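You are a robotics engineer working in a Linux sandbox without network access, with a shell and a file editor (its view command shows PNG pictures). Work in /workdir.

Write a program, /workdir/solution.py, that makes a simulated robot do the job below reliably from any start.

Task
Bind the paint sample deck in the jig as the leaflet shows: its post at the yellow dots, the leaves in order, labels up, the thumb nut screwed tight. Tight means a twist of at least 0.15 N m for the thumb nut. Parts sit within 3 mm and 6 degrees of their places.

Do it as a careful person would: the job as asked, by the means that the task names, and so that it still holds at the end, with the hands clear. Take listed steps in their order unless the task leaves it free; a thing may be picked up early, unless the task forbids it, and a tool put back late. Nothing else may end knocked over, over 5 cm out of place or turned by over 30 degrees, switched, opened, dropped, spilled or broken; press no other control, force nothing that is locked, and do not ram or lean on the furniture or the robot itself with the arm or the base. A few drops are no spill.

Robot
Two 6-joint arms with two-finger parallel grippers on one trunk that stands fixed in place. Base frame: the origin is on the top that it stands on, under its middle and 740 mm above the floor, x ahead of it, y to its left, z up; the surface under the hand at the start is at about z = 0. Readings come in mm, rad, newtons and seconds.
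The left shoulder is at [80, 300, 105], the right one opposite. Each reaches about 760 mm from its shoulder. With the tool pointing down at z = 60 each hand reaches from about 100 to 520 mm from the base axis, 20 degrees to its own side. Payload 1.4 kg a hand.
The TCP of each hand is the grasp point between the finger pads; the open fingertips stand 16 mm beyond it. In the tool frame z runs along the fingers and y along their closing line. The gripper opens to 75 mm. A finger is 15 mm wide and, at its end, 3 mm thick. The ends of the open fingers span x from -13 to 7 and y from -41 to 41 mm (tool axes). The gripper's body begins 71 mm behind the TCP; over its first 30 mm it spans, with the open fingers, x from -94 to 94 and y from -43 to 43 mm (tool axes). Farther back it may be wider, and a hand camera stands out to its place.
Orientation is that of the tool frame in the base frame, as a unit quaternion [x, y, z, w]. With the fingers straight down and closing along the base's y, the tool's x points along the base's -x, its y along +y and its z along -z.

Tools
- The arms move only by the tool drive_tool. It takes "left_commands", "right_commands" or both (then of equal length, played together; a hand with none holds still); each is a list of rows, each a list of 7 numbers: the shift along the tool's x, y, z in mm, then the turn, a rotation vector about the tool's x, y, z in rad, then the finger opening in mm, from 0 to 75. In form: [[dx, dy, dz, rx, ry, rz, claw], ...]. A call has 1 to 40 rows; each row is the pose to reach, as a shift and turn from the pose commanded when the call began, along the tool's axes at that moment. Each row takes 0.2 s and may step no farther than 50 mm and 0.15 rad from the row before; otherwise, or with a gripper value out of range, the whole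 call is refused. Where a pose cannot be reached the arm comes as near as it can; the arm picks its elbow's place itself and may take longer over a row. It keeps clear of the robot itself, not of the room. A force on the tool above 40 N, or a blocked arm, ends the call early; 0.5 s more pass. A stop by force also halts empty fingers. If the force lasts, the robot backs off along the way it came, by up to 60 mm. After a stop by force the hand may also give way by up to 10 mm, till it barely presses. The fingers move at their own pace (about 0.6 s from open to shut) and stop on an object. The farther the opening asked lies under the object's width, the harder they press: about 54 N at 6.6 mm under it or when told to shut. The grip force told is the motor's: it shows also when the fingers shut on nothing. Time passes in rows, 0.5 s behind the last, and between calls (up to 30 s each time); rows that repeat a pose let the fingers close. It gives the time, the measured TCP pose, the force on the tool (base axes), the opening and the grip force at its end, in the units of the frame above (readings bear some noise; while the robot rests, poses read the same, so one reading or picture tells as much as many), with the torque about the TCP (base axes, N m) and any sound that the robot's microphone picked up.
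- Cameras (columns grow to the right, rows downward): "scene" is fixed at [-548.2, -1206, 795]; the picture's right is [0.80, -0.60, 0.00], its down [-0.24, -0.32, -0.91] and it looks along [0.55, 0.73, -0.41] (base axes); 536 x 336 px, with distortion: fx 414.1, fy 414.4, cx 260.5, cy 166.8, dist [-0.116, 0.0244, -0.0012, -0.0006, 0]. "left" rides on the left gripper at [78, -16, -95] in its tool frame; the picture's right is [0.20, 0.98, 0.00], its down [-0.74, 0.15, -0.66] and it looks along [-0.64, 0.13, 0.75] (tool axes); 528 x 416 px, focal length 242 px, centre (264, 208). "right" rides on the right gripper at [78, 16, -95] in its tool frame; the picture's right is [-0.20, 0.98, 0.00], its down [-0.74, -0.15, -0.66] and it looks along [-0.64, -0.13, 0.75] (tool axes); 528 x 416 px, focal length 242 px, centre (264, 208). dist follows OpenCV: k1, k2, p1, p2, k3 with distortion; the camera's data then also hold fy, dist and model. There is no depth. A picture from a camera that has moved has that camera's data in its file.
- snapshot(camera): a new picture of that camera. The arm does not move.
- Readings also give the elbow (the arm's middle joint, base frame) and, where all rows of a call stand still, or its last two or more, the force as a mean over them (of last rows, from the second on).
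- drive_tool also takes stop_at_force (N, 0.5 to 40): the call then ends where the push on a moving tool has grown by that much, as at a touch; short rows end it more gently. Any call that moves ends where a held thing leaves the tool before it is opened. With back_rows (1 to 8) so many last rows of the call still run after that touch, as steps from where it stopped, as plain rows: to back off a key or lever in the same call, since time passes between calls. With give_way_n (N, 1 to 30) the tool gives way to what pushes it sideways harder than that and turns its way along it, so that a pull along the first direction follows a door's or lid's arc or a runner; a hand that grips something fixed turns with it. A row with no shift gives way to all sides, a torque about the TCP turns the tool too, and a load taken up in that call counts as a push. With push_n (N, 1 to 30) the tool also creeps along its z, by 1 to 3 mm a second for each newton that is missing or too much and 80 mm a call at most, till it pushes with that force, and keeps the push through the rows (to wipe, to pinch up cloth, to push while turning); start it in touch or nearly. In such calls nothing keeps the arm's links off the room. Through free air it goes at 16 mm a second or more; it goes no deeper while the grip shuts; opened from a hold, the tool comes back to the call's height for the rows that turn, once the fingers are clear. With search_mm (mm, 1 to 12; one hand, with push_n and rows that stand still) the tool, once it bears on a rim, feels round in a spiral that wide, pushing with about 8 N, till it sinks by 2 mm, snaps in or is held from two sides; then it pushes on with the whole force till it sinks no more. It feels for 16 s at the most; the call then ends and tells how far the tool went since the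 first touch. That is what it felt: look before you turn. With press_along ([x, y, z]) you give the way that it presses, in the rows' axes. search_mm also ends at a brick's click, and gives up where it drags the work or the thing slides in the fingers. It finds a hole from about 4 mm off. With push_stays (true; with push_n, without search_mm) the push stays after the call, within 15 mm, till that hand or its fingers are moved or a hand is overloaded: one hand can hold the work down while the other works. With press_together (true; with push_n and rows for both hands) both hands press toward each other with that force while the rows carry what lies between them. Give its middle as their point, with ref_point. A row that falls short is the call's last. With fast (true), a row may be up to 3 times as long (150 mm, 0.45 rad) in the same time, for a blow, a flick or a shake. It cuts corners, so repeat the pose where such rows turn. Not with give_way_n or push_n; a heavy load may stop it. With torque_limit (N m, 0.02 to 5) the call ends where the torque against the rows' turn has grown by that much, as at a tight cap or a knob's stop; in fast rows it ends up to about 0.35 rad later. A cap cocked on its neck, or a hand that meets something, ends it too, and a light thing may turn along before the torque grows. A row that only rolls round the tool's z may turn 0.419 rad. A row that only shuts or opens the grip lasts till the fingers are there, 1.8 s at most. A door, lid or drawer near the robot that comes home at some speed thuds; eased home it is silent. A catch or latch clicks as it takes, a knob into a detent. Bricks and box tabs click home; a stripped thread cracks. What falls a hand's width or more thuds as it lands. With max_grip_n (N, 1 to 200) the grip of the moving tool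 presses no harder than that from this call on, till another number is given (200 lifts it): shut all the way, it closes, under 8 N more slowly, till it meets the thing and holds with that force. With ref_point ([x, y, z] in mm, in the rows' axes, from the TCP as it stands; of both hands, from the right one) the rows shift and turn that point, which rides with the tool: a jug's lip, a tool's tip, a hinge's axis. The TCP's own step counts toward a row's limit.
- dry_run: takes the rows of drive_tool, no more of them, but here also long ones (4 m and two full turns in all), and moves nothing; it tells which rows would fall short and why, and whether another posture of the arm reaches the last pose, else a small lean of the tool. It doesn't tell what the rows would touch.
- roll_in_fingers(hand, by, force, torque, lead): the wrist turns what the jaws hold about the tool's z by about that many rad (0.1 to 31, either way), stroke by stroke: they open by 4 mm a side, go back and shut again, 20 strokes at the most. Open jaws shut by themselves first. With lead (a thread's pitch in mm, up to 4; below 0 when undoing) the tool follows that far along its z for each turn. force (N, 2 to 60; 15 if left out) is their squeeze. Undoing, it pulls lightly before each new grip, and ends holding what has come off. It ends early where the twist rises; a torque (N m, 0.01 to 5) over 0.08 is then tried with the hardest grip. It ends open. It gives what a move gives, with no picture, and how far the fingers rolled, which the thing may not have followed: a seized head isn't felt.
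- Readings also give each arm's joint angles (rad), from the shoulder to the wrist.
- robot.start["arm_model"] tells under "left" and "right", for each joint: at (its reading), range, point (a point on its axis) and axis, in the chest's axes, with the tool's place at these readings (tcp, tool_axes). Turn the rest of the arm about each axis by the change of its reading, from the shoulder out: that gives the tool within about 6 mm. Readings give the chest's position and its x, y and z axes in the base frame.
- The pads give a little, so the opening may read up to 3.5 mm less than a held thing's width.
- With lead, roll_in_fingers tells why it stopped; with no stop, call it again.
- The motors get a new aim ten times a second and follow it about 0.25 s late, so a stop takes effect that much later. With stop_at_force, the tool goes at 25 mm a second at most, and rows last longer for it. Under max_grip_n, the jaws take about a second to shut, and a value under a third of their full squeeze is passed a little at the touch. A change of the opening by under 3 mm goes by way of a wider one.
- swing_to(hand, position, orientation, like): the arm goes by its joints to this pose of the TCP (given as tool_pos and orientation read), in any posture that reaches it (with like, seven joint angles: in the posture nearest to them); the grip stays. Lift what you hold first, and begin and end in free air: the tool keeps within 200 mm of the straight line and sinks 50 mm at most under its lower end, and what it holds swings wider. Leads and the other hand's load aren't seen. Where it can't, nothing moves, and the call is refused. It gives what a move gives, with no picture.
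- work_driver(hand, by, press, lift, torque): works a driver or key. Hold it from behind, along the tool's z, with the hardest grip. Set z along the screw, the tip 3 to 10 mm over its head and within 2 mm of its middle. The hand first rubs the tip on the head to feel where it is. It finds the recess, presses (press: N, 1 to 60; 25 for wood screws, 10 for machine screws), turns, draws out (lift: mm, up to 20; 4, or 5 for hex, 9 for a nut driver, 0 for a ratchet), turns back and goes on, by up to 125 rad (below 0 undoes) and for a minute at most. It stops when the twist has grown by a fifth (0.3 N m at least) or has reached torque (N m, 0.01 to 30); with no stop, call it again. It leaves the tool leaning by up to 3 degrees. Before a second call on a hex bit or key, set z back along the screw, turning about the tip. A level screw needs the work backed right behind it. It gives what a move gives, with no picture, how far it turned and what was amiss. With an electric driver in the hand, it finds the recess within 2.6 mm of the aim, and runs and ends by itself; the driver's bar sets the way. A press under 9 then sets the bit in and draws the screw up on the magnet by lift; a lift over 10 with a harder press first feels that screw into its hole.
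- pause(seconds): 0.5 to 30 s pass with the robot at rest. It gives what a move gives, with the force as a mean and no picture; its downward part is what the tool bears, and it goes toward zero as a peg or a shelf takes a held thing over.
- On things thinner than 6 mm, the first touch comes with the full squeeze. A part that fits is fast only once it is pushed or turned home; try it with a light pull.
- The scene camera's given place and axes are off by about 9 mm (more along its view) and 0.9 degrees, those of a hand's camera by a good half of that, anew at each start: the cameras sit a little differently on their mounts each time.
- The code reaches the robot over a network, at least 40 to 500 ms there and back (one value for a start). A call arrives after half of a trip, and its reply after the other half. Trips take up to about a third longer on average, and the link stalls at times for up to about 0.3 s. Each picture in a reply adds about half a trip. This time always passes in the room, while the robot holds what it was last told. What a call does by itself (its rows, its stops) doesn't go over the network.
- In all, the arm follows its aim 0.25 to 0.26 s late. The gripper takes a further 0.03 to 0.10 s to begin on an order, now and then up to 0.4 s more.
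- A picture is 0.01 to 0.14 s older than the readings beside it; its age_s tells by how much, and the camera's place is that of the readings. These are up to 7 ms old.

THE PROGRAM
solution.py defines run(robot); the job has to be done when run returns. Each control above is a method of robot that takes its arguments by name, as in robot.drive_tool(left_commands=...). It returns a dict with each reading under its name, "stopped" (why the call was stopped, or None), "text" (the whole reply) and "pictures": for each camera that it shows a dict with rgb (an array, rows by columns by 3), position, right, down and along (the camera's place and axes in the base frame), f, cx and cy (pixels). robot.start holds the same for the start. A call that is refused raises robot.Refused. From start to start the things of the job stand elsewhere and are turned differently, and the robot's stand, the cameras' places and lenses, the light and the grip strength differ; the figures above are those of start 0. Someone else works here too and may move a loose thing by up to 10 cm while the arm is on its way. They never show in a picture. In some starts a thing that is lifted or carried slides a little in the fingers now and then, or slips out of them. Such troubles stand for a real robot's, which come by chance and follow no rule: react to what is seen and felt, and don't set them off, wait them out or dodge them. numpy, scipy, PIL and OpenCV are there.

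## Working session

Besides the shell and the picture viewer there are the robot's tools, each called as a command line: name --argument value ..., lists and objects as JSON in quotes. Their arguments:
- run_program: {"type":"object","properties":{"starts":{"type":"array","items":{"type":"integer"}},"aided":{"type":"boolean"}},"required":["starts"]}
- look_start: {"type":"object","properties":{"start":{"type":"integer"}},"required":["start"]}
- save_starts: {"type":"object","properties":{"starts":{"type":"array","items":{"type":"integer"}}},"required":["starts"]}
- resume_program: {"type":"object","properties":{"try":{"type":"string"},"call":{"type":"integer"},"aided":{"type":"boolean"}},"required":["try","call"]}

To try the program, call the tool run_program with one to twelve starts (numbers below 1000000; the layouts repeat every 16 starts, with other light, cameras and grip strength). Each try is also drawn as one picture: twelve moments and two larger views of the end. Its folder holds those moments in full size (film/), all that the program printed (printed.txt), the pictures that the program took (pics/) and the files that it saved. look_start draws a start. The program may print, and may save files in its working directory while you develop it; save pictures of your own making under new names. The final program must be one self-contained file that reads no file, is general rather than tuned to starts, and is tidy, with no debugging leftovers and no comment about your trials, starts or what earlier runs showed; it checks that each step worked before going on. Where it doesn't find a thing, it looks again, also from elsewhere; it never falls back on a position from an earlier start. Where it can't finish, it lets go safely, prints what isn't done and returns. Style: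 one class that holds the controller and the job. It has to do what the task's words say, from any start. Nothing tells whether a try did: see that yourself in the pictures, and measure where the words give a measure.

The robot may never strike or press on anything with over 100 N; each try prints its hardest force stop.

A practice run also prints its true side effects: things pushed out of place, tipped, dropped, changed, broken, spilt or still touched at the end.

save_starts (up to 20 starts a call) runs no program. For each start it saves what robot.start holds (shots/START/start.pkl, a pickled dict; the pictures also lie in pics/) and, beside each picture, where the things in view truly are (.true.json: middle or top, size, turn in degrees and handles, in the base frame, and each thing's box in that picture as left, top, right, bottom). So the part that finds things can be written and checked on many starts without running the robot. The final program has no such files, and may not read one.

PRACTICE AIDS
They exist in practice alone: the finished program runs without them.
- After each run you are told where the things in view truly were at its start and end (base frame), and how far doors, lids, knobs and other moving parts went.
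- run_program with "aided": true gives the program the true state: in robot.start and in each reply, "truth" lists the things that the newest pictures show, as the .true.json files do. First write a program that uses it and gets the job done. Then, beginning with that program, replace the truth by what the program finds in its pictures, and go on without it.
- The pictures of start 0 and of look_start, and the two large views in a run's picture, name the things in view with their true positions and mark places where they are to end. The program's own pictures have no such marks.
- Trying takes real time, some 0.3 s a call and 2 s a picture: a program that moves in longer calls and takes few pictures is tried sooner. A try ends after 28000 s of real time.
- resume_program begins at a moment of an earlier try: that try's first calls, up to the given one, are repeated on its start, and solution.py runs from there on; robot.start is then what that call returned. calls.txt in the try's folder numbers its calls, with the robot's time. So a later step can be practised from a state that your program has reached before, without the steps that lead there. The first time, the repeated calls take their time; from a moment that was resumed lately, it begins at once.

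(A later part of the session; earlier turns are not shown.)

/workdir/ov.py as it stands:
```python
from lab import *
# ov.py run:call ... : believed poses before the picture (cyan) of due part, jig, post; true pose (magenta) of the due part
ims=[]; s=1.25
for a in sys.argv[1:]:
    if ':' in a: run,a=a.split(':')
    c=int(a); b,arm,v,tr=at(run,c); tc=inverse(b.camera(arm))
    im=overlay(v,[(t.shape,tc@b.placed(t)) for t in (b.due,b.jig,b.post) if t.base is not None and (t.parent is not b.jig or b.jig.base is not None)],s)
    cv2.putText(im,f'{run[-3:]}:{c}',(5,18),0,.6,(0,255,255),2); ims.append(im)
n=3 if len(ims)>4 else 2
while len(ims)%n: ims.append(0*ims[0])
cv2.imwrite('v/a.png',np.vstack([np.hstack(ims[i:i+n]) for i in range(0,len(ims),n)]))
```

```bash
cd /workdir && cat src/62_track.py src/70_find.py src/72_plan.py
```

```text
    def fit_thing(self, view, thing, start, spread, coarse, reach=5):
        """Fits a thing's edges near a pose, if wanted its colours first. Gives the fit only where both agree."""
        to_camera = inverse(self.camera(view.arm))
        others = [(other.shape, to_camera @ self.placed(other)) for other in (self.jig, self.due)
                  if other is not thing and other.base is not None and (other is self.jig or other.parent)]

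        def select(T):
            return visible_edges(view, thing.shape, T, others)

        plain, probes = view if thing is view.arm.held else view.past_load, thing.probes
        if thing is self.jig:
            probes = [(colour, weight, points[~hidden_by(thing.shape, points, inverse(start)[:3, 3])]) for colour, weight, points in probes]
            probes = [probe for probe in probes if len(probe[2]) > 2]
        if coarse:
            start = colour_fit(plain, probes, start, spread, self.random)
        fit = fit_edges(view, thing.shape, start, spread, reach, select)
        if fit is None:
            return None
        (score,), (shown,) = colour_score(plain, probes, fit.pose[None])
        fit.colour, fit.shown = score / max(shown, 0.05), shown
        tilt = tilt_of(inverse(to_camera) @ fit.pose)
        aslant = thing.round * (min(1.0, abs(np.sin(2 * tilt)) / 0.55) ** 2 + 0.1 * tilt)
        fit.merit = (fit.quality - 0.3) * fit.colour * np.sqrt(shown) * (1 - 0.25 * aslant)
        return fit if fit.quality > 0.5 and shown > 0.1 and (fit.colour > 0.2 or (thing.round and fit.quality > 0.75)) else None

    def relative(self, view, thing):
        """A thing's pose before the camera as a function of the filter's state, and the slots that this depends on."""
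        slots = np.unique(np.r_[view.arm.slots, thing.slots, thing.parent.slots if thing.parent else []]).astype(int)
        return (lambda state: inverse(self.camera(view.arm, state)) @ self.placed(thing, state)), slots

    def best_fit(self, view, thing, T, spread, best=None):
        """Fits a thing in ever wider ways, until a fit is good."""
        tries = (0.3, False, 5), (1.0, True, 5), (1.0, False, 10), (1.0, True, 5), (2.0, False, 16), (2.0, True, 5)
        for slack, coarse, reach in tries[:1 if thing is self.post else None]:
            if best and best.quality > 0.75:
                break
            fit = self.fit_thing(view, thing, T, spread + np.diag(np.square(slack * SHIFTED)), coarse, reach)
            if fit and (best is None or fit.quality > best.quality + 0.03):
                best = fit
        return best

    def track(self, view, thing):
        """Finds a thing in the picture near where it is expected, and learns from that."""
        predict, slots = self.relative(view, thing)
        if colour_score(view, thing.probes, predict(self.state)[None])[1][0] < 0.2:
            return None
        T, rates = self.linearise(predict, slots, self.state)
        best = self.best_fit(view, thing, T, rates @ self.spread @ rates.T)
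        if thing is self.post:
            return best if best and best.quality > 0.7 and self.learn(predict, slots, best, FLOOR, 16) else None
        if best and not self.learn(predict, slots, best, FLOOR, 25):
            if thing is self.jig and view.arm.held:  # too little of it shows to believe in a jump
                return None
            self.loosen(thing, 3 * (SHIFTED * LEVEL if thing is self.jig else SHIFTED))
            self.learn(predict, slots, best, FLOOR)
        return best

    def search(self, view, thing, poses, spread, variants):
        """Sound fits of a thing, the best first, from variants of the likeliest of many poses."""
        to_camera, fits = inverse(self.camera(view.arm)), []
        score = colour_score(view if thing is view.arm.held else view.past_load, thing.probes, to_camera @ poses)[0]
        for _ in range(4):
            i = score.argmax()
            if score[i] < 0.2:
                break
            fits += [self.fit_thing(view, thing, to_camera @ poses[i] @ variant, spread, True) for variant in variants]
            score[length(poses[:, :3, 3] - poses[i, :3, 3]) < (15 if thing.round else 30)] = -1
        fits = sorted((fit for fit in fits if fit and fit.colour > 0.35), key=lambda fit: -fit.merit)
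        fits = [self.best_fit(view, thing, fit.pose, spread, fit) for fit in fits[:4]]
        least = (1.2 if thing.round or thing is self.back else 1.45) - 0.1 * min(thing.rounds, 2)
        return sorted((fit for fit in fits if fit.quality > 0.6 and fit.quality + fit.colour > least), key=lambda fit: -fit.merit)

    def spot(self, view, thing):
        """Seeks a thing anywhere on the table in this picture. The nut, and a part that was lost, may lie aslant."""
        colour, _, points = thing.probes[0]
        v, u = np.nonzero(cv2.blur(likeness(view.past_load, colour), (3, 3)) > 0.5)
        camera, height = self.camera(view.arm), 0.0 if thing is self.jig else 16.0
        rays = np.c_[(np.c_[u, v] - view.centre) / view.f, np.ones(len(u))] @ camera[:3, :3].T
        rays /= np.minimum(rays[:, 2:], -1e-3)
        ways = rays * (height + points[0, 2] - camera[2, 3])
        near = np.flatnonzero((length(ways) < (350 if thing.round else 480)) & in_work_area(camera[:3, 3] + ways))
        if len(near) < 25:
            return False
        n, lost = 2500 if thing.round else 8000, thing.last is not None and thing is not self.jig
        aslant = lost * (self.random.random(n) < 0.7)
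        axes = Rotation.from_rotvec(np.outer(self.random.uniform(-np.pi, np.pi, n), UP)) * Rotation.from_rotvec(
            self.random.normal(size=(n, 3)) * np.outer(aslant * (not thing.round), (20 * DEG, 10 * DEG, 0)))
        heights = height + points[0, 2] + aslant * self.random.uniform(-12, 50, n)
        poses = np.tile(np.eye(4), (n, 1, 1))
        poses[:, :3, :3] = axes.as_matrix()
        poses[:, :3, 3] = camera[:3, 3] + rays[self.random.choice(near, n)] * (heights - camera[2, 3])[:, None] - axes.apply(
            points[self.random.integers(len(points), size=n)])
        variants = [np.eye(4), flat(0, 0, 0, 0 if thing.round else np.pi)]
        if thing is self.nut or (lost and thing.round):
            variants += [toppled(axis, 35 * DEG) for axis in ring(0, 0, 0, 1, 6)]
        if thing is self.nut and lost:
            variants += [toppled(axis, 90 * DEG) for axis in ring(0, 0, 0, 1, 10)] + [toppled((1, 0, 0), np.pi)]
        sigma = LYING * LEVEL if thing is self.jig else LYING * (1, 1, 1, 2, 2, 1) if lost and not thing.round else LYING
        for fit in self.search(view, thing, poses, np.diag(np.square(sigma + SHIFTED * 2)), variants):
            T = camera @ fit.pose
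            face_up = unit(fit.pose[:3, 3]) @ fit.pose[:3, 2] < -0.35 and tilt_of(T) < 58 * DEG
            if (face_up or (thing is self.nut and lost)) and in_work_area(T[:3, 3]) and -25 < T[2, 3] < 90:
                mark, shown = colour_score(view.past_load, thing.probes[-1:], fit.pose[None])
                marked = mark > -0.7 * shown - 0.01 and (thing.rounds or shown > 0.45 * abs(thing.probes[-1][1]))
                lean = 1 + 1.5 * (lost or thing is self.nut)
                self.assume(thing, raised(at_rest(T), height - T[2, 3]), sigma * (3, 3, 1 + 2 * lost, lean, lean, 1))
                if fit.shown > 0.6 and marked and self.learn(*self.relative(view, thing), fit, FLOOR, 25):
                    return True
                thing.base = None
                break
        return False

    def regain(self, view, thing):
        """Seeks the held part where it may have slid or swung to in the fingers."""
        T, pivot = self.placed(thing), pose(carry(self.in_hand(view.arm), PAD))
        sigma = np.array([6, 6, 6, 8 * DEG, 15 * DEG, (70 if view.arm.span < 10 else 8) * DEG])
        poses = scatter(T @ pivot, np.diag(np.square(sigma)), 6000, self.random)[0] @ inverse(pivot)
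        for fit in self.search(view, thing, poses, np.diag(np.square(3 * SHIFTED)), [np.eye(4)]):
            found = self.camera(view.arm) @ fit.pose
            if distance_to(thing.shape, carry(inverse(found) @ self.tool(view.arm), [PAD]))[0] < 12:
                self.assume(thing, found, 3 * SHIFTED, view.arm)
                self.learn(*self.relative(view, thing), fit, FLOOR)
                print("  REGAINED", (step_of(inverse(T) @ found) / (1, 1, 1, DEG, DEG, DEG)).round())  # DEV
                return fit
        return None

    def lose(self, thing, trouble):
        """Gives up what was believed of a thing's place, and the step in hand with it."""
        thing.last, thing.sought = thing.last if thing.base is None else self.placed(thing)[:3, 3], set()
        for part in self.parts:
            if part is thing or (part.parent is thing and part not in self.stack):
                part.base = part.parent = None
        for arm in self.arms:
            arm.held = None if arm.held is thing else arm.held
        thing.base = None
        raise RuntimeError(f"the {thing.name} {trouble}")

    def confirm(self, arm, thing):
        """Looks at a part before it is gripped. Tells whether it lies as believed, or else was found anew near by."""
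        view = self.picture(arm)
        fit = self.track(view, thing)
        turned = fit and thing is self.nut and self.best_fit(view, thing, fit.pose @ toppled((1, 0, 0), np.pi), np.diag(SHIFTED ** 2))
        least = (0.6 if thing in (self.back, self.washer) else 0.85) - 0.05 * thing.tries
        if fit and fit.quality > max(least, turned.quality - 0.03 if turned else 0):
            return True
        thing.last = self.placed(thing)[:3, 3]
        if not self.spot(view, thing):
            self.lose(thing, "isn't where it was")
        return False

    def lookout(self, arm, x, y, z, heading):
        """The most upright tool pose that the arm reaches at this place, if any."""
        axis = np.cross(unit((x, y, 0) - arm.point[0] * (1, 1, 0)), UP)
        poses = (pose((x, y, z), turn(axis * lean * DEG)) @ pointing_down(0, 0, 0, heading * DEG) for lean in range(0, 61, 5))
        return next((T for T in poses if self.intrusion(carry(T, hand_points(OPEN))).max() < 0 and self.reaches(
            arm, T, margin=4 * DEG)), None)

    def park(self, arm):
        """Sends an arm back to its own side, clear of everything. Tells whether it had to move."""
        x, y, z = self.tool(arm)[:3, 3]
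        away = y / arm.point[0, 1] < 0.8 or x > 330 or z < 90
        if away:
            self.travel(arm, pointing_down(250, arm.point[0, 1], 130), 95)
        return away

    def make_room(self, arm):
        return self.park(self.arms[arm is self.arms[0]])

    def survey(self, place, stray):
        """Looks for all that isn't yet in the jig from one place, or from somewhere near it."""
        arm = self.arms[place[0]]
        goal = self.lookout(arm, *place[1:] + stray * self.random.uniform(-1, 1, 4) * (40, 40, 15, 25))
        for thing in self.things:
            thing.sought.add(place)
        if goal is None:
            return
        if goal[1, 3] / arm.point[0, 1] < 0.6:
            self.make_room(arm)
        self.travel(arm, goal, 105, width=None if arm.held else OPEN)
        view = self.picture(arm)
        for thing in (self.jig, *self.parts):
            if thing.parent is None:
                (self.spot if thing.base is None else self.track)(view, thing)

    def find(self, thing):
        """Looks round the table until the thing's place is known, first near where it was last."""
        places = LOOKOUTS if thing.last is None else sorted(LOOKOUTS, key=lambda place: length(
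            thing.last[:2] - carry(flat(*place[1:4], place[4] * DEG), (30, 0, 0))[:2]))
        for place in places:
            if thing.base is None and place not in thing.sought:
                self.survey(place, thing.rounds > 0)
        thing.sought, thing.rounds = set(), thing.rounds + 1 if thing.base is None else 0
        require(thing.base is not None, f"the {thing.name} isn't to be seen")

    # ------------------------------------------------------------ planning

    def seat(self, thing):
        """The pose at which a part belongs."""
        jig, height = self.placed(self.jig), JIG_BED + THICK * len(self.stack) + thing.height
        if thing is self.back:
            return jig @ flat(0, 0, height)
        x, y, _ = (inverse(jig) @ self.placed(self.post))[:3, 3]
        return jig @ flat(x, y, height) if thing.round else jig @ flat(x, y, height, y / 115) @ flat(-POST_X, 0, 0)

    def offset(self, thing):
        """How far from their places a part's hole and its other end are, in the jig's axes."""
        points = np.array([(x * (not thing.round), 0, -thing.height) for x in (POST_X, -POST_X)])
        return carry(inverse(self.seat(thing)) @ self.placed(thing), points) - points

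    def sits(self, thing):
        """Whether a part lies in its place; the nut may still be at the start of the thread."""
        off = self.offset(thing)
        if thing is self.nut:
            return length(off[0, :2]) < 8 and -3 < off[0, 2] < 8.7 and tilt_of(self.placed(thing)) < 14 * DEG
        if off[:, 2].max() > (1.5 if thing is self.back else 4.0 if thing.round else 2.5) + 0.4 * thing.tries:
            return False
        return (length(off / (2.5, 2.5, 4.5)) < (1, 1.4)).all()

    def entry(self):
        """How far the post stands out of the stack."""
        return POST_HEIGHT - THICK * (len(self.stack) - 1)

    def threaded(self, thing):
        """Whether a leaf, the front cover or the washer is on the post, and about in line with the jig."""
        if thing in (self.back, self.nut):
            return False
        hole, end = self.offset(thing)
        return length(hole[:2]) < 2.5 and -5 < hole[2] < self.entry() - 4 and length(end[:2]) < 4

    def facing(self, arm, thing, T, grip, lead=0.0):
        """The tool's pose that holds a part at a pose; round parts are turned as suits the arm."""
        if not thing.round:
            return T @ grip
        dx, dy = T[:2, 3] - arm.point[0, :2]
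        return T @ flat(0, 0, 0, np.arctan2(dy, dx) + lead + np.pi - heading_of(T @ grip)) @ grip

    @staticmethod
    def span(thing, grip):
        """How wide a part is where it is gripped: the back cover may be taken by its post."""
        return 6.0 if carry(grip, TIP)[2] > 10 else thing.width

    def grips(self, thing, T, awkward=False):
        """The arms and the tool poses (in its frame) with which to hold a part that lies at a pose, best first.

        For a part that lies awkwardly there are more, in an order that varies from try to try.
        """
        rises, steepest = (0, 2.7)[:1 + awkward], 170 if awkward and thing is self.nut else 35
        if thing.round:
            holds = [(0, (-6 if thing is self.nut else 0.5) + rise, heading + np.arctan2(T[2, 1], T[2, 0]) / DEG, rise / 2)
                     for rise in rises for heading in range(0, 360, 20)]
        else:
            holds = [(x, rise, heading, rise / 2 + abs(x - 18) / 30) for rise in rises for heading in (0, 180)
                     for x in (18, 34, 0, -20, -40, 52, -56, 70, -70)[:None if awkward else 1]]
        if thing is self.back:
            holds += [(POST_X, 25, heading, np.cos(heading * DEG) ** 2 - 1.5) for heading in range(0, 360, 20)]
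        inward, hand, options = unit((self.placed(self.jig) - T)[:2, 3]), hand_points(thing.width + GAP)[::5], []
        for arm, (x, z, heading, cost), pitch in itertools.product(self.arms, holds, range(-steepest * awkward, steepest + 1, 5)):
            grip = pointing_down(x, 0, z, heading * DEG, pitch * DEG) @ pose(-PAD)
            tool = T @ grip
            stretch, body, camera = length(carry(tool, [ORIGIN, -90 * UP, arm.mount[:3, 3]])[:, :2] - arm.point[0, :2])
            if stretch < 620 and tool[1, 3] / arm.point[0, 1] > -0.5 and tool[2, 2] < -0.7:
                cost += stretch / 100 + abs(pitch - 9) / 10 + 8 * abs(tool[2, 1]) + tool[:2, 0] @ inward
                cost += self.intrusion(carry(tool, hand)).clip(0).sum() / 15 + (max(0, 145 - body) + max(0, 88 - camera)) / 5
                options.append((cost + awkward * thing.tries * self.random.random(), arm, grip))
        return [option[1:] for option in sorted(options, key=lambda option: option[0])]

    def obstacles(self, thing):
        return [other for other in (self.jig, *self.parts[len(self.stack):]) if other.base is not None and other is not thing]

    def gap(self, points, thing):
        """How near points come to any thing but this one."""
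        return min(distance_to(other.shape, carry(inverse(self.placed(other)), points)).min() for other in self.obstacles(thing))

    def can_take(self, arm, thing, T, grip, margin, opening=GAP, room=1.0):
        """Whether the arm reaches a part at a pose with a grip, the hand keeping off the table and other things."""
        tool = T @ grip
        wide, shut = (carry(tool, hand_points(self.span(thing, grip) + extra)) for extra in (opening, -6))
        if wide[:, 2].min() < -6 or self.intrusion(wide)[1] > 6 * (1 - room) or self.gap(wide, thing) < room or self.gap(shut, thing) < room - 1.5:
            return False
        return self.reaches(arm, tool, raised(tool, 25), margin=margin)

    def keeps_clear(self, arm, tool):
        """Whether the arm gets to a tool pose without meeting the robot itself."""
        back, worst = inverse(forward(arm, arm.q + arm.lag)[0]), pose(4 * unit(arm.point[0] - 200 * UP - tool[:3, 3])) @ tool
        rows = [[*map(float, step_of(back @ forward(arm, q)[0])), OPEN] for q in self.route(arm, worst)[::-2][::-1]]
        text = self.robot.dry_run(**{arm.name + "_commands": rows[-40:]})["text"]
        if "every row" not in text: print("  dry", text[text.find("("):][:90])  # DEV
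        return self.keeps_clear(arm, tool) if "other arm" in text and self.make_room(arm) else "would meet" not in text

    def can_seat(self, arm, thing, grip, margin):
        """Whether the arm brings a part into its place with this grip, the fingers passing the jig's guides."""
        tool = self.facing(arm, thing, self.seat(thing), grip)
        hand = carry(inverse(self.placed(self.jig)) @ raised(tool, 4), hand_points(self.span(thing, grip) + GAP - 4))
        return tool[2, 2] < -0.75 and distance_to(self.jig.shape, hand).min() > 0 and self.reaches(
            arm, tool, raised(tool, 42 - THICK * len(self.stack)), margin=margin)

    def sweep(self, arm, grip):
        """The leads between which an arm can turn the nut on the post with this grip."""
        ends = []
        for step in (10 * DEG, -10 * DEG):
            lead = 0.0
            while abs(lead) < 105 * DEG and self.reaches(
                    arm, self.facing(arm, self.nut, raised(self.seat(self.nut), 10), grip, lead + step), margin=3 * DEG):
                lead += step
            ends.append(lead)
        return ends

    def direct_grips(self, thing, T, margin):
        """The arms and grips that bring a part from a pose straight into the jig."""
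        return ((arm, grip, GAP) for arm, grip in self.grips(thing, T)
                if self.can_seat(arm, thing, grip, margin) and self.can_take(arm, thing, T, grip, margin))

    def any_grips(self, thing, T):
        """The arms, grips and openings with which a part can be taken: first for the way into the jig, then ever tighter."""
        if thing.tries % 4 < 3:
            yield from self.direct_grips(thing, T, 5 * DEG)
            yield from self.direct_grips(thing, T, 3 * DEG)
        grips = dict(enumerate(self.grips(thing, T, True)))
        for margin, opening, room in ((5, GAP, 1.0), (3, 11.0, 1.0), (2, 11.0, -1.0), (2, 9.0, -2.5), (1, 9.0, -5.0)):
            for i, (arm, grip) in list(grips.items()):
                if self.can_take(arm, thing, T, grip, margin * DEG, opening, room):
                    yield *grips.pop(i), opening

    def plan(self, thing):
        T = self.placed(thing)
        if T[1, 3] < -335 and T[0, 3] < 260:  # the tub can't begin where a part lies
            self.tub_x = max(self.tub_x, T[0, 3] + 25)
        return next((option for option in self.any_grips(thing, T) if self.keeps_clear(option[0], T @ option[1])),
                    None) or self.lose(thing, "is out of reach")

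    def stage(self, arm, thing):
        """The tool's pose at a free place on the table, if may be one from which the held part can go into the jig."""
        grip, ahead, hand, free = self.in_hand(arm), heading_of(self.placed(self.jig)), hand_points(arm.span + GAP), []
        if thing.round:  # it rights itself when it's put down aslant; a nut that was upside down first comes to lie on its side
            pitch = np.arctan2(-grip[2, 0], -grip[2, 2])
            grip = grip @ pose(PAD, turn((0, pitch - np.clip(pitch / 2 + 5 * DEG, -42 * DEG, 42 * DEG), 0))) @ pose(-PAD)
        outline = ring(0, 0, 0, 30) if thing.round else np.r_[border(80, 30), grid((-10, 45, 4), (-45, 45))]
        places = [flat(x, y, thing.height, ahead + heading * DEG) for x in range(170, 351, 30) for y in range(-80, 81, 20)
                  for heading in ((0, -80, 80) if thing.round else range(-180, 180, 30))]
        for T in sorted(places, key=lambda T: length(T[:2, 3] - (250, -30)) + 40 * abs(wrap(heading_of(T) - ahead))):
            points, tool = carry(T, outline), self.facing(arm, thing, T, grip, heading_of(T) - ahead)
            if (np.abs(points[:, :2] - (265, -10)) < (140, 112)).all() and self.gap(np.r_[points + 3 * UP, carry(tool, hand)], thing) > 8 \
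                    and self.reaches(arm, tool, raised(tool, 20), margin=3 * DEG):
                if any(self.direct_grips(thing, T, 5 * DEG)):
                    return tool
                free.append(tool)
                if len(free) > 25:
                    break
        return free[0] if free else arm.source
```

```bash
cd /workdir && cat src/74_hand.py; cat tails/log.py tails/j3.py
```

```text
    # ------------------------------------------------------------ handling

    def fingers(self, arm, width, force=SQUEEZE):
        arm.aim = width
        self.drive(arm, [[0.0] * 6 + [float(width)]] * 3, max_grip_n=force)

    def in_hand(self, arm):
        """The tool's pose in the frame of the part that it holds."""
        return inverse(self.placed(arm.held)) @ self.tool(arm)

    def pick(self, thing):
        arm, grip, opening = self.plan(thing)
        print("  plan", arm.name, round(heading_of(self.placed(thing) @ grip) / DEG % 360 - 180), round(180 - tilt_of(grip) / DEG), self.placed(thing)[:3, 3], round(tilt_of(self.placed(thing)) / DEG), carry(grip, TIP).round(), opening)  # DEV

        def goal(height=0.0):
            return raised(self.placed(thing) @ grip, height)

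        if goal()[1, 3] / arm.point[0, 1] < 0.6:
            self.make_room(arm)
        arm.span = self.span(thing, grip)
        planned, rise = goal(), 24.0 if arm.span < 10 else 14.0
        self.travel(arm, goal(rise + 35), width=arm.span + opening)
        self.loosen(thing, SHIFTED)
        thing.tries += 1
        if not self.confirm(arm, thing) or self.sits(thing):
            return
        if length(step_of(inverse(planned) @ goal()) / np.repeat((30, 15 * DEG), 3)) > 1 or not self.reaches(arm, goal(), margin=DEG):
            return
        self.slide(arm, goal(rise), 8)
        if not self.confirm(arm, thing):
            return
        self.settle(arm, goal(rise), TIP, 1.5, 3, 2 * DEG, 3)
        self.slide(arm, goal(), 4, touching=True)
        if carry(goal(), TIP)[2] > 2:
            self.settle(arm, goal(), TIP, 2.0, 1.2, 3 * DEG, 2)
        else:
            self.sink(arm, TIP, (self.tool(arm) - goal())[2, 3] + 1.5)
        e = step_of(inverse(goal()) @ self.tool(arm)) / (1, 1, 1, DEG, DEG, DEG)  # DEV
        self.fingers(arm, 0)
        if abs(arm.width - arm.span + 1.5) > 3.5:
            print("  width", arm.width, e)  # DEV
            self.fingers(arm, arm.span + opening)
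            self.lose(thing, "didn't come between the fingers")
        arm.held, arm.source, arm.bias, arm.lead = thing, self.tool(arm), ORIGIN, 0.0
        self.assume(thing, self.placed(thing), SHIFTED * (1, 1, 1, 3, 3, 2), arm)
        if self.threaded(thing):  # it stays on the post, as the fingers may have the leaf below it too
            print("  RESEAT")  # DEV
            self.slide(arm, raised(self.tool(arm), 4), 2)
            self.lower(arm)
            return self.release(arm)
        self.slide(arm, raised(self.tool(arm), 30), 8)
        fit = self.watch(arm, "lifted")[0]
        print("  grip", e.round(1), arm.width, "in hand", (step_of(inverse(grip) @ self.in_hand(arm)) / (1, 1, 1, DEG, DEG, DEG)).round(1), fit and round(fit.quality, 2))  # DEV

    def let_go(self, arm, parent=None):
        thing, arm.held = arm.held, None
        self.fingers(arm, arm.span + GAP - 4)
        self.assume(thing, self.placed(thing), SHIFTED * (1, 1, 1.5, 2, 2, 1), parent)
        self.slide(arm, raised(self.tool(arm), 45), 8)

    def lay_down(self, arm, tool):
        print("  stage", tool[:3, 3], heading_of(tool) / DEG)  # DEV
        self.make_room(arm)
        self.travel(arm, raised(tool, 20))
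        self.slide(arm, tool, 4, touching=True)
        thing, T = arm.held, self.placed(arm.held)
        self.let_go(arm)
        self.assume(thing, at_rest(T), LYING / 2)

    def prospect(self, arm, tool):
        """How much of the jig and the post the camera would see past the held part, from this pose of the tool."""
        to_camera = inverse(self.camera(arm))
        held = [(arm.held.shape, to_camera @ self.placed(arm.held))]
        to_camera = to_camera @ self.tool(arm) @ inverse(tool)
        return sum(weight * len(visible_edges(arm.view, thing.shape, to_camera @ self.placed(thing), held))
                   for thing, weight in ((self.jig, 1), (self.post, 10)) if thing.base is not None)

    def expect_post(self, tip):
        """Takes the post's tip to be near a place, within the play that the jig leaves to the back cover."""
        x, y, _ = np.clip(carry(inverse(self.placed(self.jig)), tip) - (POST_X, 0, 0), -1, 1)
        self.assume(self.post, self.placed(self.jig) @ flat(POST_X + x, y, JIG_BED + THICK + POST_HEIGHT), (0.6, 0.6, 0.2, 0, 0, 0), self.jig)

    def watch(self, arm, tag=""):
        """Learns from one picture where the part that is due, the jig and the post are; gives their fits."""
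        self.loosen(self.due, 0.1 * SHIFTED)
        view = self.picture(arm)
        fits = [self.track(view, thing) if thing.base is not None else None for thing in (self.due, self.jig, self.post)]
        if arm.held and not fits[0]:
            fits[0] = self.regain(view, arm.held)
        self.report(tag, fits)  # DEV
        return fits

    def over_seat(self, arm, height, aside=(0, 0)):
        """The tool's pose that holds its part at a height over its seat."""
        return self.facing(arm, arm.held, self.seat(arm.held) @ pose((*aside, height) - arm.bias), self.in_hand(arm), arm.lead)

    def hole_in_hand(self, arm):
        """The lower end of the held part's hole or post, in the tool's frame."""
        return carry(inverse(self.in_hand(arm)), (POST_X * (not arm.held.round), 0, -arm.held.height))

    def approach(self, arm, top):
        """Brings the held part over the jig, after a look from beside it. Makes sure of both."""
        thing = arm.held
        self.make_room(arm)
        self.travel(arm, max((self.over_seat(arm, top + 22, (0, y)) for y in (0, -35, 35, -60, 60)),
                             key=lambda tool: self.prospect(arm, tool)))
        self.loosen(self.jig, SHIFTED * LEVEL)
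        seen, jig, post = self.watch(arm, "aside")
        if not post and (not jig or jig.colour < 0.45):
            self.lose(self.jig, "isn't where it was")
        require(self.can_seat(arm, thing, self.in_hand(arm), DEG), f"the {thing.name} has shifted in the fingers")
        self.slide(arm, self.over_seat(arm, top + 10 + 10 * (not seen)), 10)
        seen_now, jig_now, _ = self.watch(arm, "over")
        if not jig and not jig_now:
            self.lose(self.jig, "isn't where it was")
        if not seen and not seen_now:
            self.lay_down(arm, self.stage(arm, thing))
            raise RuntimeError(f"the {thing.name} wasn't to be seen in the fingers")

    def descend(self, arm, aim, entry, depth):
        """Lines the held part up by eye, so that it passes an aim at the entry's height, and sinks it below that."""
        for _ in range(3):
            point = self.hole_in_hand(arm)
            way = self.sink_way(arm, point)
            self.settle(arm, pose(5 * way) @ self.over_seat(arm, entry - 0.5, aim), point, 0.55, 2.0, 1.5 * DEG, 8)
            self.watch(arm, "aim")
            off = self.offset(arm.held)[0] + arm.bias
            miss = (off - (off[2] - entry + 0.5) * way @ self.seat(arm.held)[:3, :3])[:2] - aim
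            print("        miss", miss.round(1))  # DEV
            if length(miss) < 0.75:
                break
        self.sink(arm, point, off[2] - entry + depth + 3)

    def landing(self, arm):
        """Looks how far from its seat the held part has come to rest."""
        self.loosen(arm.held, 0.5 * SHIFTED)
        self.loosen(self.jig, 0.2 * SHIFTED * LEVEL)
        self.watch(arm, "sunk")
        return self.offset(arm.held) + arm.bias

    def bed(self, arm):
        """Lowers the back cover between the jig's guides and stops. Where it lands on a stop, it's drawn off that."""
        top, entry = JIG_TOP - JIG_BED, JIG_STOP - JIG_BED
        self.approach(arm, top)
        self.settle(arm, self.over_seat(arm, top + 6), carry(inverse(self.in_hand(arm)), (-58, 0, 0)), 1.5, 3, 1.5 * DEG, 4)
        self.slide(arm, self.over_seat(arm, entry + 9), 4)
        self.watch(arm, "low")
        self.descend(arm, (-0.3, 0), entry, 1.0)
        for push in (2.5, 3.0, 3.5, 4.0, 4.5):
            off = self.landing(arm)
            if off[:, 2].max() < 1.9 + 0.2 * push:
                return
            print("  PUSH", off[:, 2].round(1))  # DEV
            self.slide(arm, self.over_seat(arm, -1, (-push * np.sign(off[0, 0] + 0.4), 0)), 1, touching=True)
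        raise RuntimeError("the back cover won't go in")

    def thread(self, arm, depth):
        """Brings the hole of the held part over the post's tip and down by a depth."""
        thing, entry = arm.held, self.entry()
        self.approach(arm, entry)
        outward = unit((self.sink_way(arm, TIP) @ self.seat(thing)[:3, :3])[:2])
        aims = [0.3 * outward] + [1.1 * turn(a * DEG * UP)[:2, :2] @ outward for a in (0, 120, 240)]
        feeler = -3.5 * outward  # the nut sinks too little to judge by eye alone, so it first feels for the height of the tip
        for attempt, aim in enumerate([feeler] * (thing is self.nut) + aims):
            self.descend(arm, aim, entry, depth)
            x, y, height = self.landing(arm)[0]
            if aim is not feeler and height < entry - 0.6 * depth and np.hypot(x, y) < 4.5:
                return
            # Where the part came to rest tells how far off its distance from the camera was judged.
            sight = (self.camera(arm)[:3, 3] - carry(self.tool(arm), self.hole_in_hand(arm))) @ self.seat(thing)[:3, :3]
            arm.bias = arm.bias + sight / sight[2] * np.clip(entry - 0.4 - height, -2.5, 2.5) / (1 + attempt)
            print("  FELT" if aim is feeler else "  MISS", arm.bias)  # DEV
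            self.sink(arm, self.hole_in_hand(arm), -depth - 6)
            self.watch(arm, "up")
        self.lay_down(arm, self.stage(arm, thing))
        raise RuntimeError(f"the {thing.name} won't go over the post")

    def lower(self, arm):
        """Slides the held part down the post, shaking it where it catches on the step below the thread."""
        self.slide(arm, self.over_seat(arm, 1), 3, touching=True)
        for aside in ring(0, 0, 0, 1.2, 6)[[0, 3, 1, 4, 2, 5], :2]:
            height = self.offset(arm.held)[0, 2] + arm.bias[2]
            if height < 7.8:
                return
            print("  height", round(height, 1))  # DEV
            self.slide(arm, self.over_seat(arm, height + 3, aside), 3, touching=True)
            self.slide(arm, self.over_seat(arm, 1, aside), 3, touching=True)
        require(self.watch(arm, "stuck")[2], f"the {arm.held.name} isn't on the post")

    def release(self, arm):
        """Lets go of the part in the jig and looks how it lies."""
        thing = arm.held
        self.let_go(arm, self.jig)
        self.loosen(self.jig, 0.5 * SHIFTED * LEVEL)
        if thing is not self.back:
            self.expect_post(self.placed(self.post)[:3, 3])
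        if not self.watch(arm, "done")[0]:
            self.lose(thing, "isn't to be seen in the jig")

    def put_in(self, arm):
        """Brings the held part into the jig; the nut is started on its thread."""
        arm.bias = ORIGIN
        if arm.held is self.back:
            self.bed(arm)
        elif arm.held is self.nut:
            first, last = self.sweep(arm, self.in_hand(arm))
            arm.lead = 0.7 * first
            self.thread(arm, PILOT)
            self.wind(arm, self.in_hand(arm), last, self.entry() - PILOT - arm.bias[2], PRESS, torque_limit=TWIST)
        else:
            self.thread(arm, 8.0)
            self.lower(arm)
        self.release(arm)

    def accept(self, thing):
        """Counts a part that sits in its place to the stack."""
        self.assume(thing, self.seat(thing) if thing is not self.back else self.placed(thing), 0.1 * SHIFTED, self.jig)
        self.stack.append(thing)
        if thing is self.back:
            self.expect_post(carry(self.placed(thing), (POST_X, 0, POST_HEIGHT)))
        if not thing.round:
            self.jig.shape = jig_shape(len(self.stack))
            self.jig.probes = [(colour, 0.7 * weight, points) for colour, weight, points in JIG_PROBES] + [
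                (colour, 0.3 * weight, points + (JIG_BED + THICK * len(self.stack)) * UP) for colour, weight, points in thing.probes]

    # ------------------------------------------------------------ the nut

    def lead_of(self, arm):
        """How far the camera's heading is turned from the way between the shoulder and the post."""
        dx, dy = self.seat(self.nut)[:2, 3] - arm.point[0, :2]
        return wrap(heading_of(self.tool(arm)) - np.pi - np.arctan2(dy, dx))

    def wind(self, arm, grip, last, height, press=0.0, **options):
        """Swings the tool round the post to a lead, as for a nut at a height over its seat. Gives the twist on the wrist.

        Joints that hardly move get no lead for their friction, and the command lies lower by press, so that the deck stays down.
        """
        first, place, postures = self.lead_of(arm), raised(self.seat(self.nut), height), [arm.q]
        for lead in np.linspace(first, last, int(abs(last - first) / (8 * DEG)) + 2)[1:]:
            postures.append(self.posture(arm, self.facing(arm, self.nut, place, grip, lead), postures[-1], MARGIN / 3))
        band = arm.band * self.loads(arm, arm.q)
        lags = band.mean(0) + 0.4 * (band[1] - band[0]) * np.tanh(np.diff(postures, axis=0) / (0.5 * DEG))
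        lags[:, 1] -= press / self.point_rates(arm, TIP)[2, 1]
        reply = self.send(arm, list(np.clip(postures[1:] + lags, arm.low + 1e-3, arm.high - 1e-3)), **options)
        return reply[arm.name + "_wrist_torque"] @ forward(arm, arm.q)[0][:3, 2]

    def inspect(self, arm):
        """Looks how high the nut stands over its seat and over the washer, and how far the deck has risen and leaned aside."""
        self.loosen(self.nut, 0.5 * SHIFTED)
        if not self.watch(arm, "stroke")[0] or not self.sits(self.nut):
            self.lose(self.nut, "isn't on the post")
        level = self.placed(self.jig) @ flat(0, 0, JIG_BED + THICK * (len(self.stack) - 1))
        self.assume(self.front, raised(level, 0.4), SHIFTED * (0.5, 0.5, 1, 3, 1, 1), self.jig)
        self.track(arm.view, self.front)
        gap = (inverse(self.placed(self.front)) @ self.placed(self.nut))[2, 3] - self.nut.height - THICK
        lift = carry(inverse(level) @ self.placed(self.front), oblong(-75, 75, 23))[:, 2].max()
        _, aside, height = self.offset(self.nut)[0]
        return max(height, 0.0), gap, lift + abs(aside)

    def square(self, arm):
        """Squeezes the stack from both sides at the post: where leaves stand out there, the deck buckles under the nut.

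        A deck that has ridden up on one of the stops is drawn off that.
        """
        self.squared, jig, opening = True, self.placed(self.jig), self.front.width + GAP
        label_end, post_end = carry(inverse(jig) @ self.placed(self.front), box((-75, 75), (0,), (0,)))
        grips = (pointing_down(POST_X, 0, JIG_BED + THICK * (len(self.stack) - 1) - 14, heading, pitch * DEG) @ pose(-TIP)
                 for pitch in sorted(range(-25, 26, 5), key=abs) for heading in (0, np.pi))
        grip = next((grip for grip in grips if self.reaches(arm, jig @ grip, raised(jig @ grip, 35))), None)
        print("  SQUARE", grip is not None and (round(heading_of(grip) / DEG), round(180 - tilt_of(grip) / DEG)), label_end, post_end)  # DEV
        if grip is None:
            return
        self.travel(arm, raised(jig @ grip, 30), width=opening)
        self.find_jig(arm)
        self.slide(arm, self.placed(self.jig) @ grip, 4, touching=True)
        self.settle(arm, self.placed(self.jig) @ grip, TIP, 1.0, 1.5, 1.5 * DEG, 3)
        self.fingers(arm, 0)
        print("      width", arm.width)  # DEV
        if self.undone and abs(label_end[2] - post_end[2]) > 1.8:
            along = 6 * np.sign(label_end[2] - post_end[2]) - (label_end[0] + post_end[0]) / 2
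            self.slide(arm, pose(along * jig[:3, 0]) @ self.tool(arm), 1, touching=True)
            self.assume(self.nut, raised(self.seat(self.nut), 1), SHIFTED, self.jig)
        self.fingers(arm, opening)
        self.slide(arm, raised(self.tool(arm), 40), 8)

    def find_jig(self, arm):
        """Makes sure from above that the jig is where it was."""
        self.loosen(self.jig, SHIFTED * LEVEL)
        if not self.watch(arm, "above")[1]:
            self.lose(self.jig, "isn't where it was")

    def take_nut(self, arm, grip, lead, height, force):
        """Shuts the fingers on the nut, which stands at a height over its seat."""
        self.settle(arm, self.facing(arm, self.nut, raised(self.seat(self.nut), height), grip, lead), TIP * UP, 1.2, 2.0, 2 * DEG, 3)
        self.fingers(arm, 0, force)
        require(abs(arm.width - self.nut.width + 2) < 3.5, "the thumb nut didn't come between the fingers")

    def tighten(self):
        """Turns the nut down stroke by stroke, until it lies on the washer and withstands the twist.

        It breaks off to square the stack shortly before that, and to undo the nut again over a deck that has buckled.
        """
        nut, opening = self.nut, self.nut.width + GAP - 4
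        grips = [pointing_down(0, 0, -10, 0, pitch * DEG) @ pose(-TIP * UP) for pitch in (0, 3, 6, 10, 15, 20, 25, 30)]
        (first, last), arm, grip = max(((self.sweep(arm, grip), arm, grip) for grip in grips for arm in self.arms),
                                       key=lambda option: option[0][0] - option[0][1] + tilt_of(option[2]))
        print("  tighten", arm.name, first / DEG, last / DEG, round(180 - tilt_of(grip) / DEG))  # DEV
        require(first - last > 30 * DEG, "the thumb nut can't be turned where it is")
        self.make_room(arm)
        self.travel(arm, self.facing(arm, nut, raised(self.seat(nut), 28), grip, first), width=opening)
        self.find_jig(arm)
        self.slide(arm, self.facing(arm, nut, raised(self.seat(nut), max(self.offset(nut)[0, 2], 0.0)), grip, first), 4)
        idle, tight = [], False
        for _ in range(int(9 * 2 * np.pi / (first - last))):
            height, gap, buckle = self.inspect(arm)
            print("      gap", round(gap, 1), "buckle", round(buckle, 1))  # DEV
            if height + gap < 3 and not self.squared:
                return self.square(arm)
            if gap < 2 and buckle > BUCKLED and self.undone < 2:
                self.squared, self.undone = False, self.undone + 1
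                self.wind(arm, grip, last, height + 1)
                self.take_nut(arm, grip, last, self.inspect(arm)[0], FIRM)
                m = self.wind(arm, grip, first, 0.0, PRESS + 2, torque_limit=2 * TWIST)
                print("  UNDONE", m)  # DEV
                self.fingers(arm, opening)
                raise RuntimeError("the deck has buckled under the nut")
            if tight:
                self.slide(arm, raised(self.tool(arm), 45), 8)
                return self.accept(nut)
            near = min(height, gap) < 3.5
            self.take_nut(arm, grip, first, height, FIRM if near else SQUEEZE)
            twist = -self.wind(arm, grip, first - 10 * DEG, height, PRESS) - max(idle, default=0.15) if near else 0.0
            print("      width", arm.width, "twist", round(twist, 2), "idle", np.round(idle[-1:], 2))  # DEV
            tight = twist >= 0.8 * TWIST
            if not tight:
                self.wind(arm, grip, last, height, PRESS, torque_limit=float(np.clip(TWIST - twist, 0.15, TWIST)))
            self.fingers(arm, opening)
            if tight:
                self.take_readings(self.robot.pause(seconds=3))
            else:
                idle.append(abs(self.wind(arm, grip, first, height)))
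        raise RuntimeError("the thumb nut doesn't get tight")

    # ------------------------------------------------------------ the job

    def advance(self, thing):
        """Takes the next step toward having a part in its place."""
        self.find(self.jig)
        arm = next((arm for arm in self.arms if arm.held), None)
        if arm and self.can_seat(arm, thing, self.in_hand(arm), 2 * DEG):
            self.put_in(arm)
        elif arm:
            self.lay_down(arm, self.stage(arm, thing))
        elif thing.base is None:
            self.find(thing)
        elif not self.sits(thing):
            self.pick(thing)
        elif thing is self.nut:
            self.tighten()
        else:
            self.accept(thing)

    def add(self, thing):
        """Brings a part into its place, starting anew from how things are after each trouble."""
        self.due = thing
        for _ in range(STEPS):
            try:
                self.advance(thing)
            except (RuntimeError, self.robot.Refused) as trouble:
                print(f"Trouble: {trouble}.")
                for arm in self.arms:  # a blocked arm seems to have more friction than it has
                    arm.band = (arm.band + BAND) / 2
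                print("   at", self.robot.n)  # DEV
            if thing in self.stack:
                return True
        return False

    def bind(self):
        for arm in self.arms:
            self.picture(arm, self.robot.start)
        if all(self.add(part) for part in self.parts):
            print("The deck is bound and the thumb nut is tight.")
        else:
            print("Not done:", ", ".join(part.name for part in self.parts if part not in self.stack))
        for arm in self.arms:
            with contextlib.suppress(RuntimeError, self.robot.Refused):
                if arm.held:
                    self.lay_down(arm, arm.source)
            with contextlib.suppress(RuntimeError, self.robot.Refused):
                self.park(arm)


def run(robot):
    DeckBinder(robot).bind()
import pickle as _pk, traceback as _tb, time as _time
np.set_printoptions(precision=2,suppress=True,linewidth=200)
CAP=1500
class Logger:
    def __init__(s,r):
        s.r=r; s._l={}; s.start=r.start; s.Refused=r.Refused; s.f=open('log.pkl','wb'); s.n=0; s.t=r.start.get('time_s',0); s.truth={}; s.put('start',{},r.start)
    def put(s,name,kw,rep):
        d=dict(rep)
        if d.get('pictures'): d['pictures']={c:{**p,'rgb':cv2.imencode('.png',np.ascontiguousarray(p['rgb']),[cv2.IMWRITE_PNG_COMPRESSION,1])[1].tobytes()} for c,p in d['pictures'].items()}
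        s.t=d.get('time_s',s.t); s.last={**getattr(s,'_l',{}),**rep} if name!='start' else dict(rep); s._l=s.last
        tr=d.get('truth') or []
        for t in (tr['things'] if isinstance(tr,dict) else tr): s.truth[t['name']]=t
        _pk.dump((name,kw,d),s.f); s.f.flush()
    def __getattr__(s,name):
        def call(**kw):
            try: rep=getattr(s.r,name)(**kw)
            except s.Refused as e:
                s.put(name,kw,{'refused':str(e)}); print('REFUSED',name,str(e)[:200]); raise
            s.n+=1; s.put(name,kw,rep)
            if s.n>CAP: raise KeyError('ABORT')
            if rep.get('stopped'): print('  #%d STOP'%s.n,name,str(rep['stopped'])[:160])
            return rep
        return call
import builtins as _bi, base64 as _b64
_dev=open('dev.txt','w')
def print(*a,**k): _bi.print(*a,file=_dev,flush=True)
def say(*a): print(*a); _bi.print(*a)
def restore(R,blob):
    b=DeckBinder.__new__(DeckBinder); b.__dict__.update(_pk.loads(_b64.b64decode(blob))); b.robot=R
    for t,(n,shape,probes) in zip(b.things,THINGS):
        if t is not b.jig: t.shape,t.probes=shape,probes
    return b
def _report(b,tag,fits):
    th=b.due; e=step_of(inverse(b.seat(th))@b.placed(th)); o=b.offset(th)
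    entry=JIG_STOP-JIG_BED if th is b.back else POST_HEIGHT-THICK*(len(b.stack)-1)
    t=getattr(b.robot,'truth',{}).get({'washer':'black washer'}.get(th.name,th.name.replace(' leaf',' sample leaf')))
    print('   ',b.robot.n,tag,' '.join('%d/%d/%d'%(len(f.index),f.quality*100,f.colour*100) if f else '-' for f in fits),(o[0]-(0,0,entry*(tag in('aside','over','low','aim','sunk','up')))).round(1),(e[3:5] if th.round else e[3:])/DEG//.1*.1,*((t['centre'],t['yaw']) if t else ()))
DeckBinder.report=_report
_add=DeckBinder.add
def _add2(b,thing):
    print(thing.name,'call',b.robot.n,'t',round(b.robot.t),'cpu',round(_time.process_time()))
    return _add(b,thing)
DeckBinder.add=_add2
def run(robot):
    R=Logger(robot)
    try: DeckBinder(R).bind()
    except Exception: say(_tb.format_exc()[-900:])
    print('END call',R.n,'t',round(R.t),'cpu',round(_time.process_time()))
```

```bash
cd /workdir && for d in runs/051_*; do echo $d; grep -E "twist" $d/dev.txt | tail -5; done; STOP=12 timeout 200 python3 ov.py 051_start411:9; sed -n 1,40p runs/051_start411/dev.txt
```

```text
runs/051_start400
      width 24.4 twist 0.01 idle [0.04]
      width 24.7 twist -0.01 idle [0.05]
      width 24.7 twist -0.05 idle []
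      width 24.4 twist 0.06 idle [0.04]
      width 23.5 twist 0.35 idle [0.06]
runs/051_start401
      width 23.1 twist -0.02 idle [0.08]
      width 23.1 twist 0.02 idle [0.02]
      width 23.1 twist -0.09 idle []
      width 23.1 twist 0.05 idle [0.07]
      width 24.5 twist 0.39 idle [0.04]
runs/051_start403
      width 24.6 twist -0.01 idle [0.04]
      width 24.8 twist -0.09 idle []
      width 24.6 twist 0.04 idle [0.06]
      width 23.2 twist 0.02 idle [0.06]
      width 23.5 twist 0.62 idle [0.04]
runs/051_start407
      width 23.3 twist 0.01 idle [0.09]
      width 23.9 twist 0.04 idle [0.07]
      width 23.3 twist -0.03 idle [0.06]
      width 24.1 twist 0.17 idle [0.08]
      width 24.6 twist 0.28 idle [0.04]
runs/051_start408
      width 23.1 twist -0.03 idle [0.07]
      width 24.0 twist -0.11 idle []
      width 23.1 twist 0.09 idle [0.03]
      width 23.1 twist 0.08 idle [0.04]
      width 23.7 twist 0.3 idle [0.05]
runs/051_start409
      width 24.8 twist -0.01 idle [0.03]
      width 24.8 twist -0.01 idle [0.03]
      width 24.5 twist -0.1 idle []
      width 24.0 twist 0.03 idle [0.02]
      width 24.5 twist 0.38 idle [0.06]
runs/051_start411
      width 24.8 twist -0.06 idle [0.1]
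      width 24.3 twist 0.01 idle [0.04]
      width 23.4 twist -0.05 idle []
      width 23.4 twist 0.05 idle [0.04]
      width 23.3 twist 0.33 idle [0.07]
runs/051_start415
      width 24.5 twist -0.01 idle [0.07]
      width 23.4 twist -0.03 idle []
      width 23.4 twist 0.01 idle [0.1]
      width 24.2 twist -0.01 idle [0.07]
      width 23.7 twist 0.42 idle [0.02]
back cover call 0 t 0 cpu 0
  plan right 91 10 [ 436.13 -257.14   21.03] 11 [58. -0. 20.] 19.0
Trouble: the back cover isn't where it was.
   at 9
  plan right 92 10 [ 437.89 -255.63   21.02] 11 [58. -0. 20.] 19.0
Trouble: the back cover isn't where it was.
   at 16
  plan right 92 10 [ 437.86 -255.93   21.54] 11 [58. -0. 20.] 19.0
Trouble: the back cover isn't where it was.
   at 23
  plan right 92 5 [ 437.71 -255.71   22.05] 12 [57. -0. 20.] 19.0
Trouble: the back cover isn't where it was.
   at 28
  plan right 92 10 [ 437.57 -255.71   22.07] 12 [58. -0. 20.] 19.0
Trouble: the back cover isn't where it was.
   at 35
  plan right 92 25 [ 437.77 -255.72   21.84] 12 [59. -0. 20.] 19.0
    47 lifted 61/93/87 - - [ 122.9 -314.4    8.8] [  6.2  11.3 -72.7]
  grip [ 0.8  1.1  0.3 -0.2 -0.2 -0.1] 4.8 in hand [ 1.   0.6  2.9  1.5 -0.2 -1.5] 0.93
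    49 aside 61/93/95 291/85/100 - [-0.  57.8 46.3] [-0.4  0.8 -0.3]
    51 over 61/93/97 185/96/100 - [-3.2 -0.4 39.4] [-0.3  0.6  0.2]
    56 low 61/91/99 193/91/100 - [-0.2 -1.   7.8] [ 0.1  0.1 -0.2]
    60 aim 61/91/100 194/90/100 - [-0.2  0.5  3.5] [0.1 0.4 0. ]
        miss [-0.1 -0.1]
    62 sunk 60/85/100 206/90/100 - [-0.5 -0.  -1.3] [-0.1  0.6 -0.1]
  PUSH [1.4 2.8]
    64 sunk 58/81/100 200/92/100 - [ 1.1  0.7 -2.5] [0.  0.8 0.1]
    67 done 93/73/94 177/84/100 - [1.2 0.5 1.2] [-0.2 -2.  -0.3]
purple leaf call 67 t 103 cpu 24
  plan left 1 10 [318.81 303.84  21.51] 1 [19.  0. -5.] 19.0
    76 lifted 118/98/89 - - [-108.2  258.9   16. ] [ 0.1  0.  17.2]
  grip [ 0.8  0.5  0.2 -0.2 -0.  -0.3] 45.3 in hand [ 1.7  0.1  2.  -0.   0.5 -0.6] 0.98
    80 aside 117/98/84 112/88/96 80/88/100 [-0.7 60.9 19.2] [0.4 0.5 0.3]
    82 over 118/99/89 67/98/100 - [-1.   1.6  7.3] [0.4 0.6 0.1]
    85 aim 118/99/86 64/96/100 - [ 0.3 -0.5  3.6] [0.1 1.  0. ]
        miss [-0.3 -0.3]
    87 sunk 118/94/89 68/97/100 - [-0.5 -0.3 -9.7] [0.8 2.6 0. ]
    91 done 141/95/87 195/89/35 74/82/100 [0.3 0.2 0.4] [-0.2 -0.2  0.1]
blue leaf call 91 t 136 cpu 26
  plan right 89 0 [ 382.67 -215.24   21.38] 1 [18.  0. -5.] 19.0
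```

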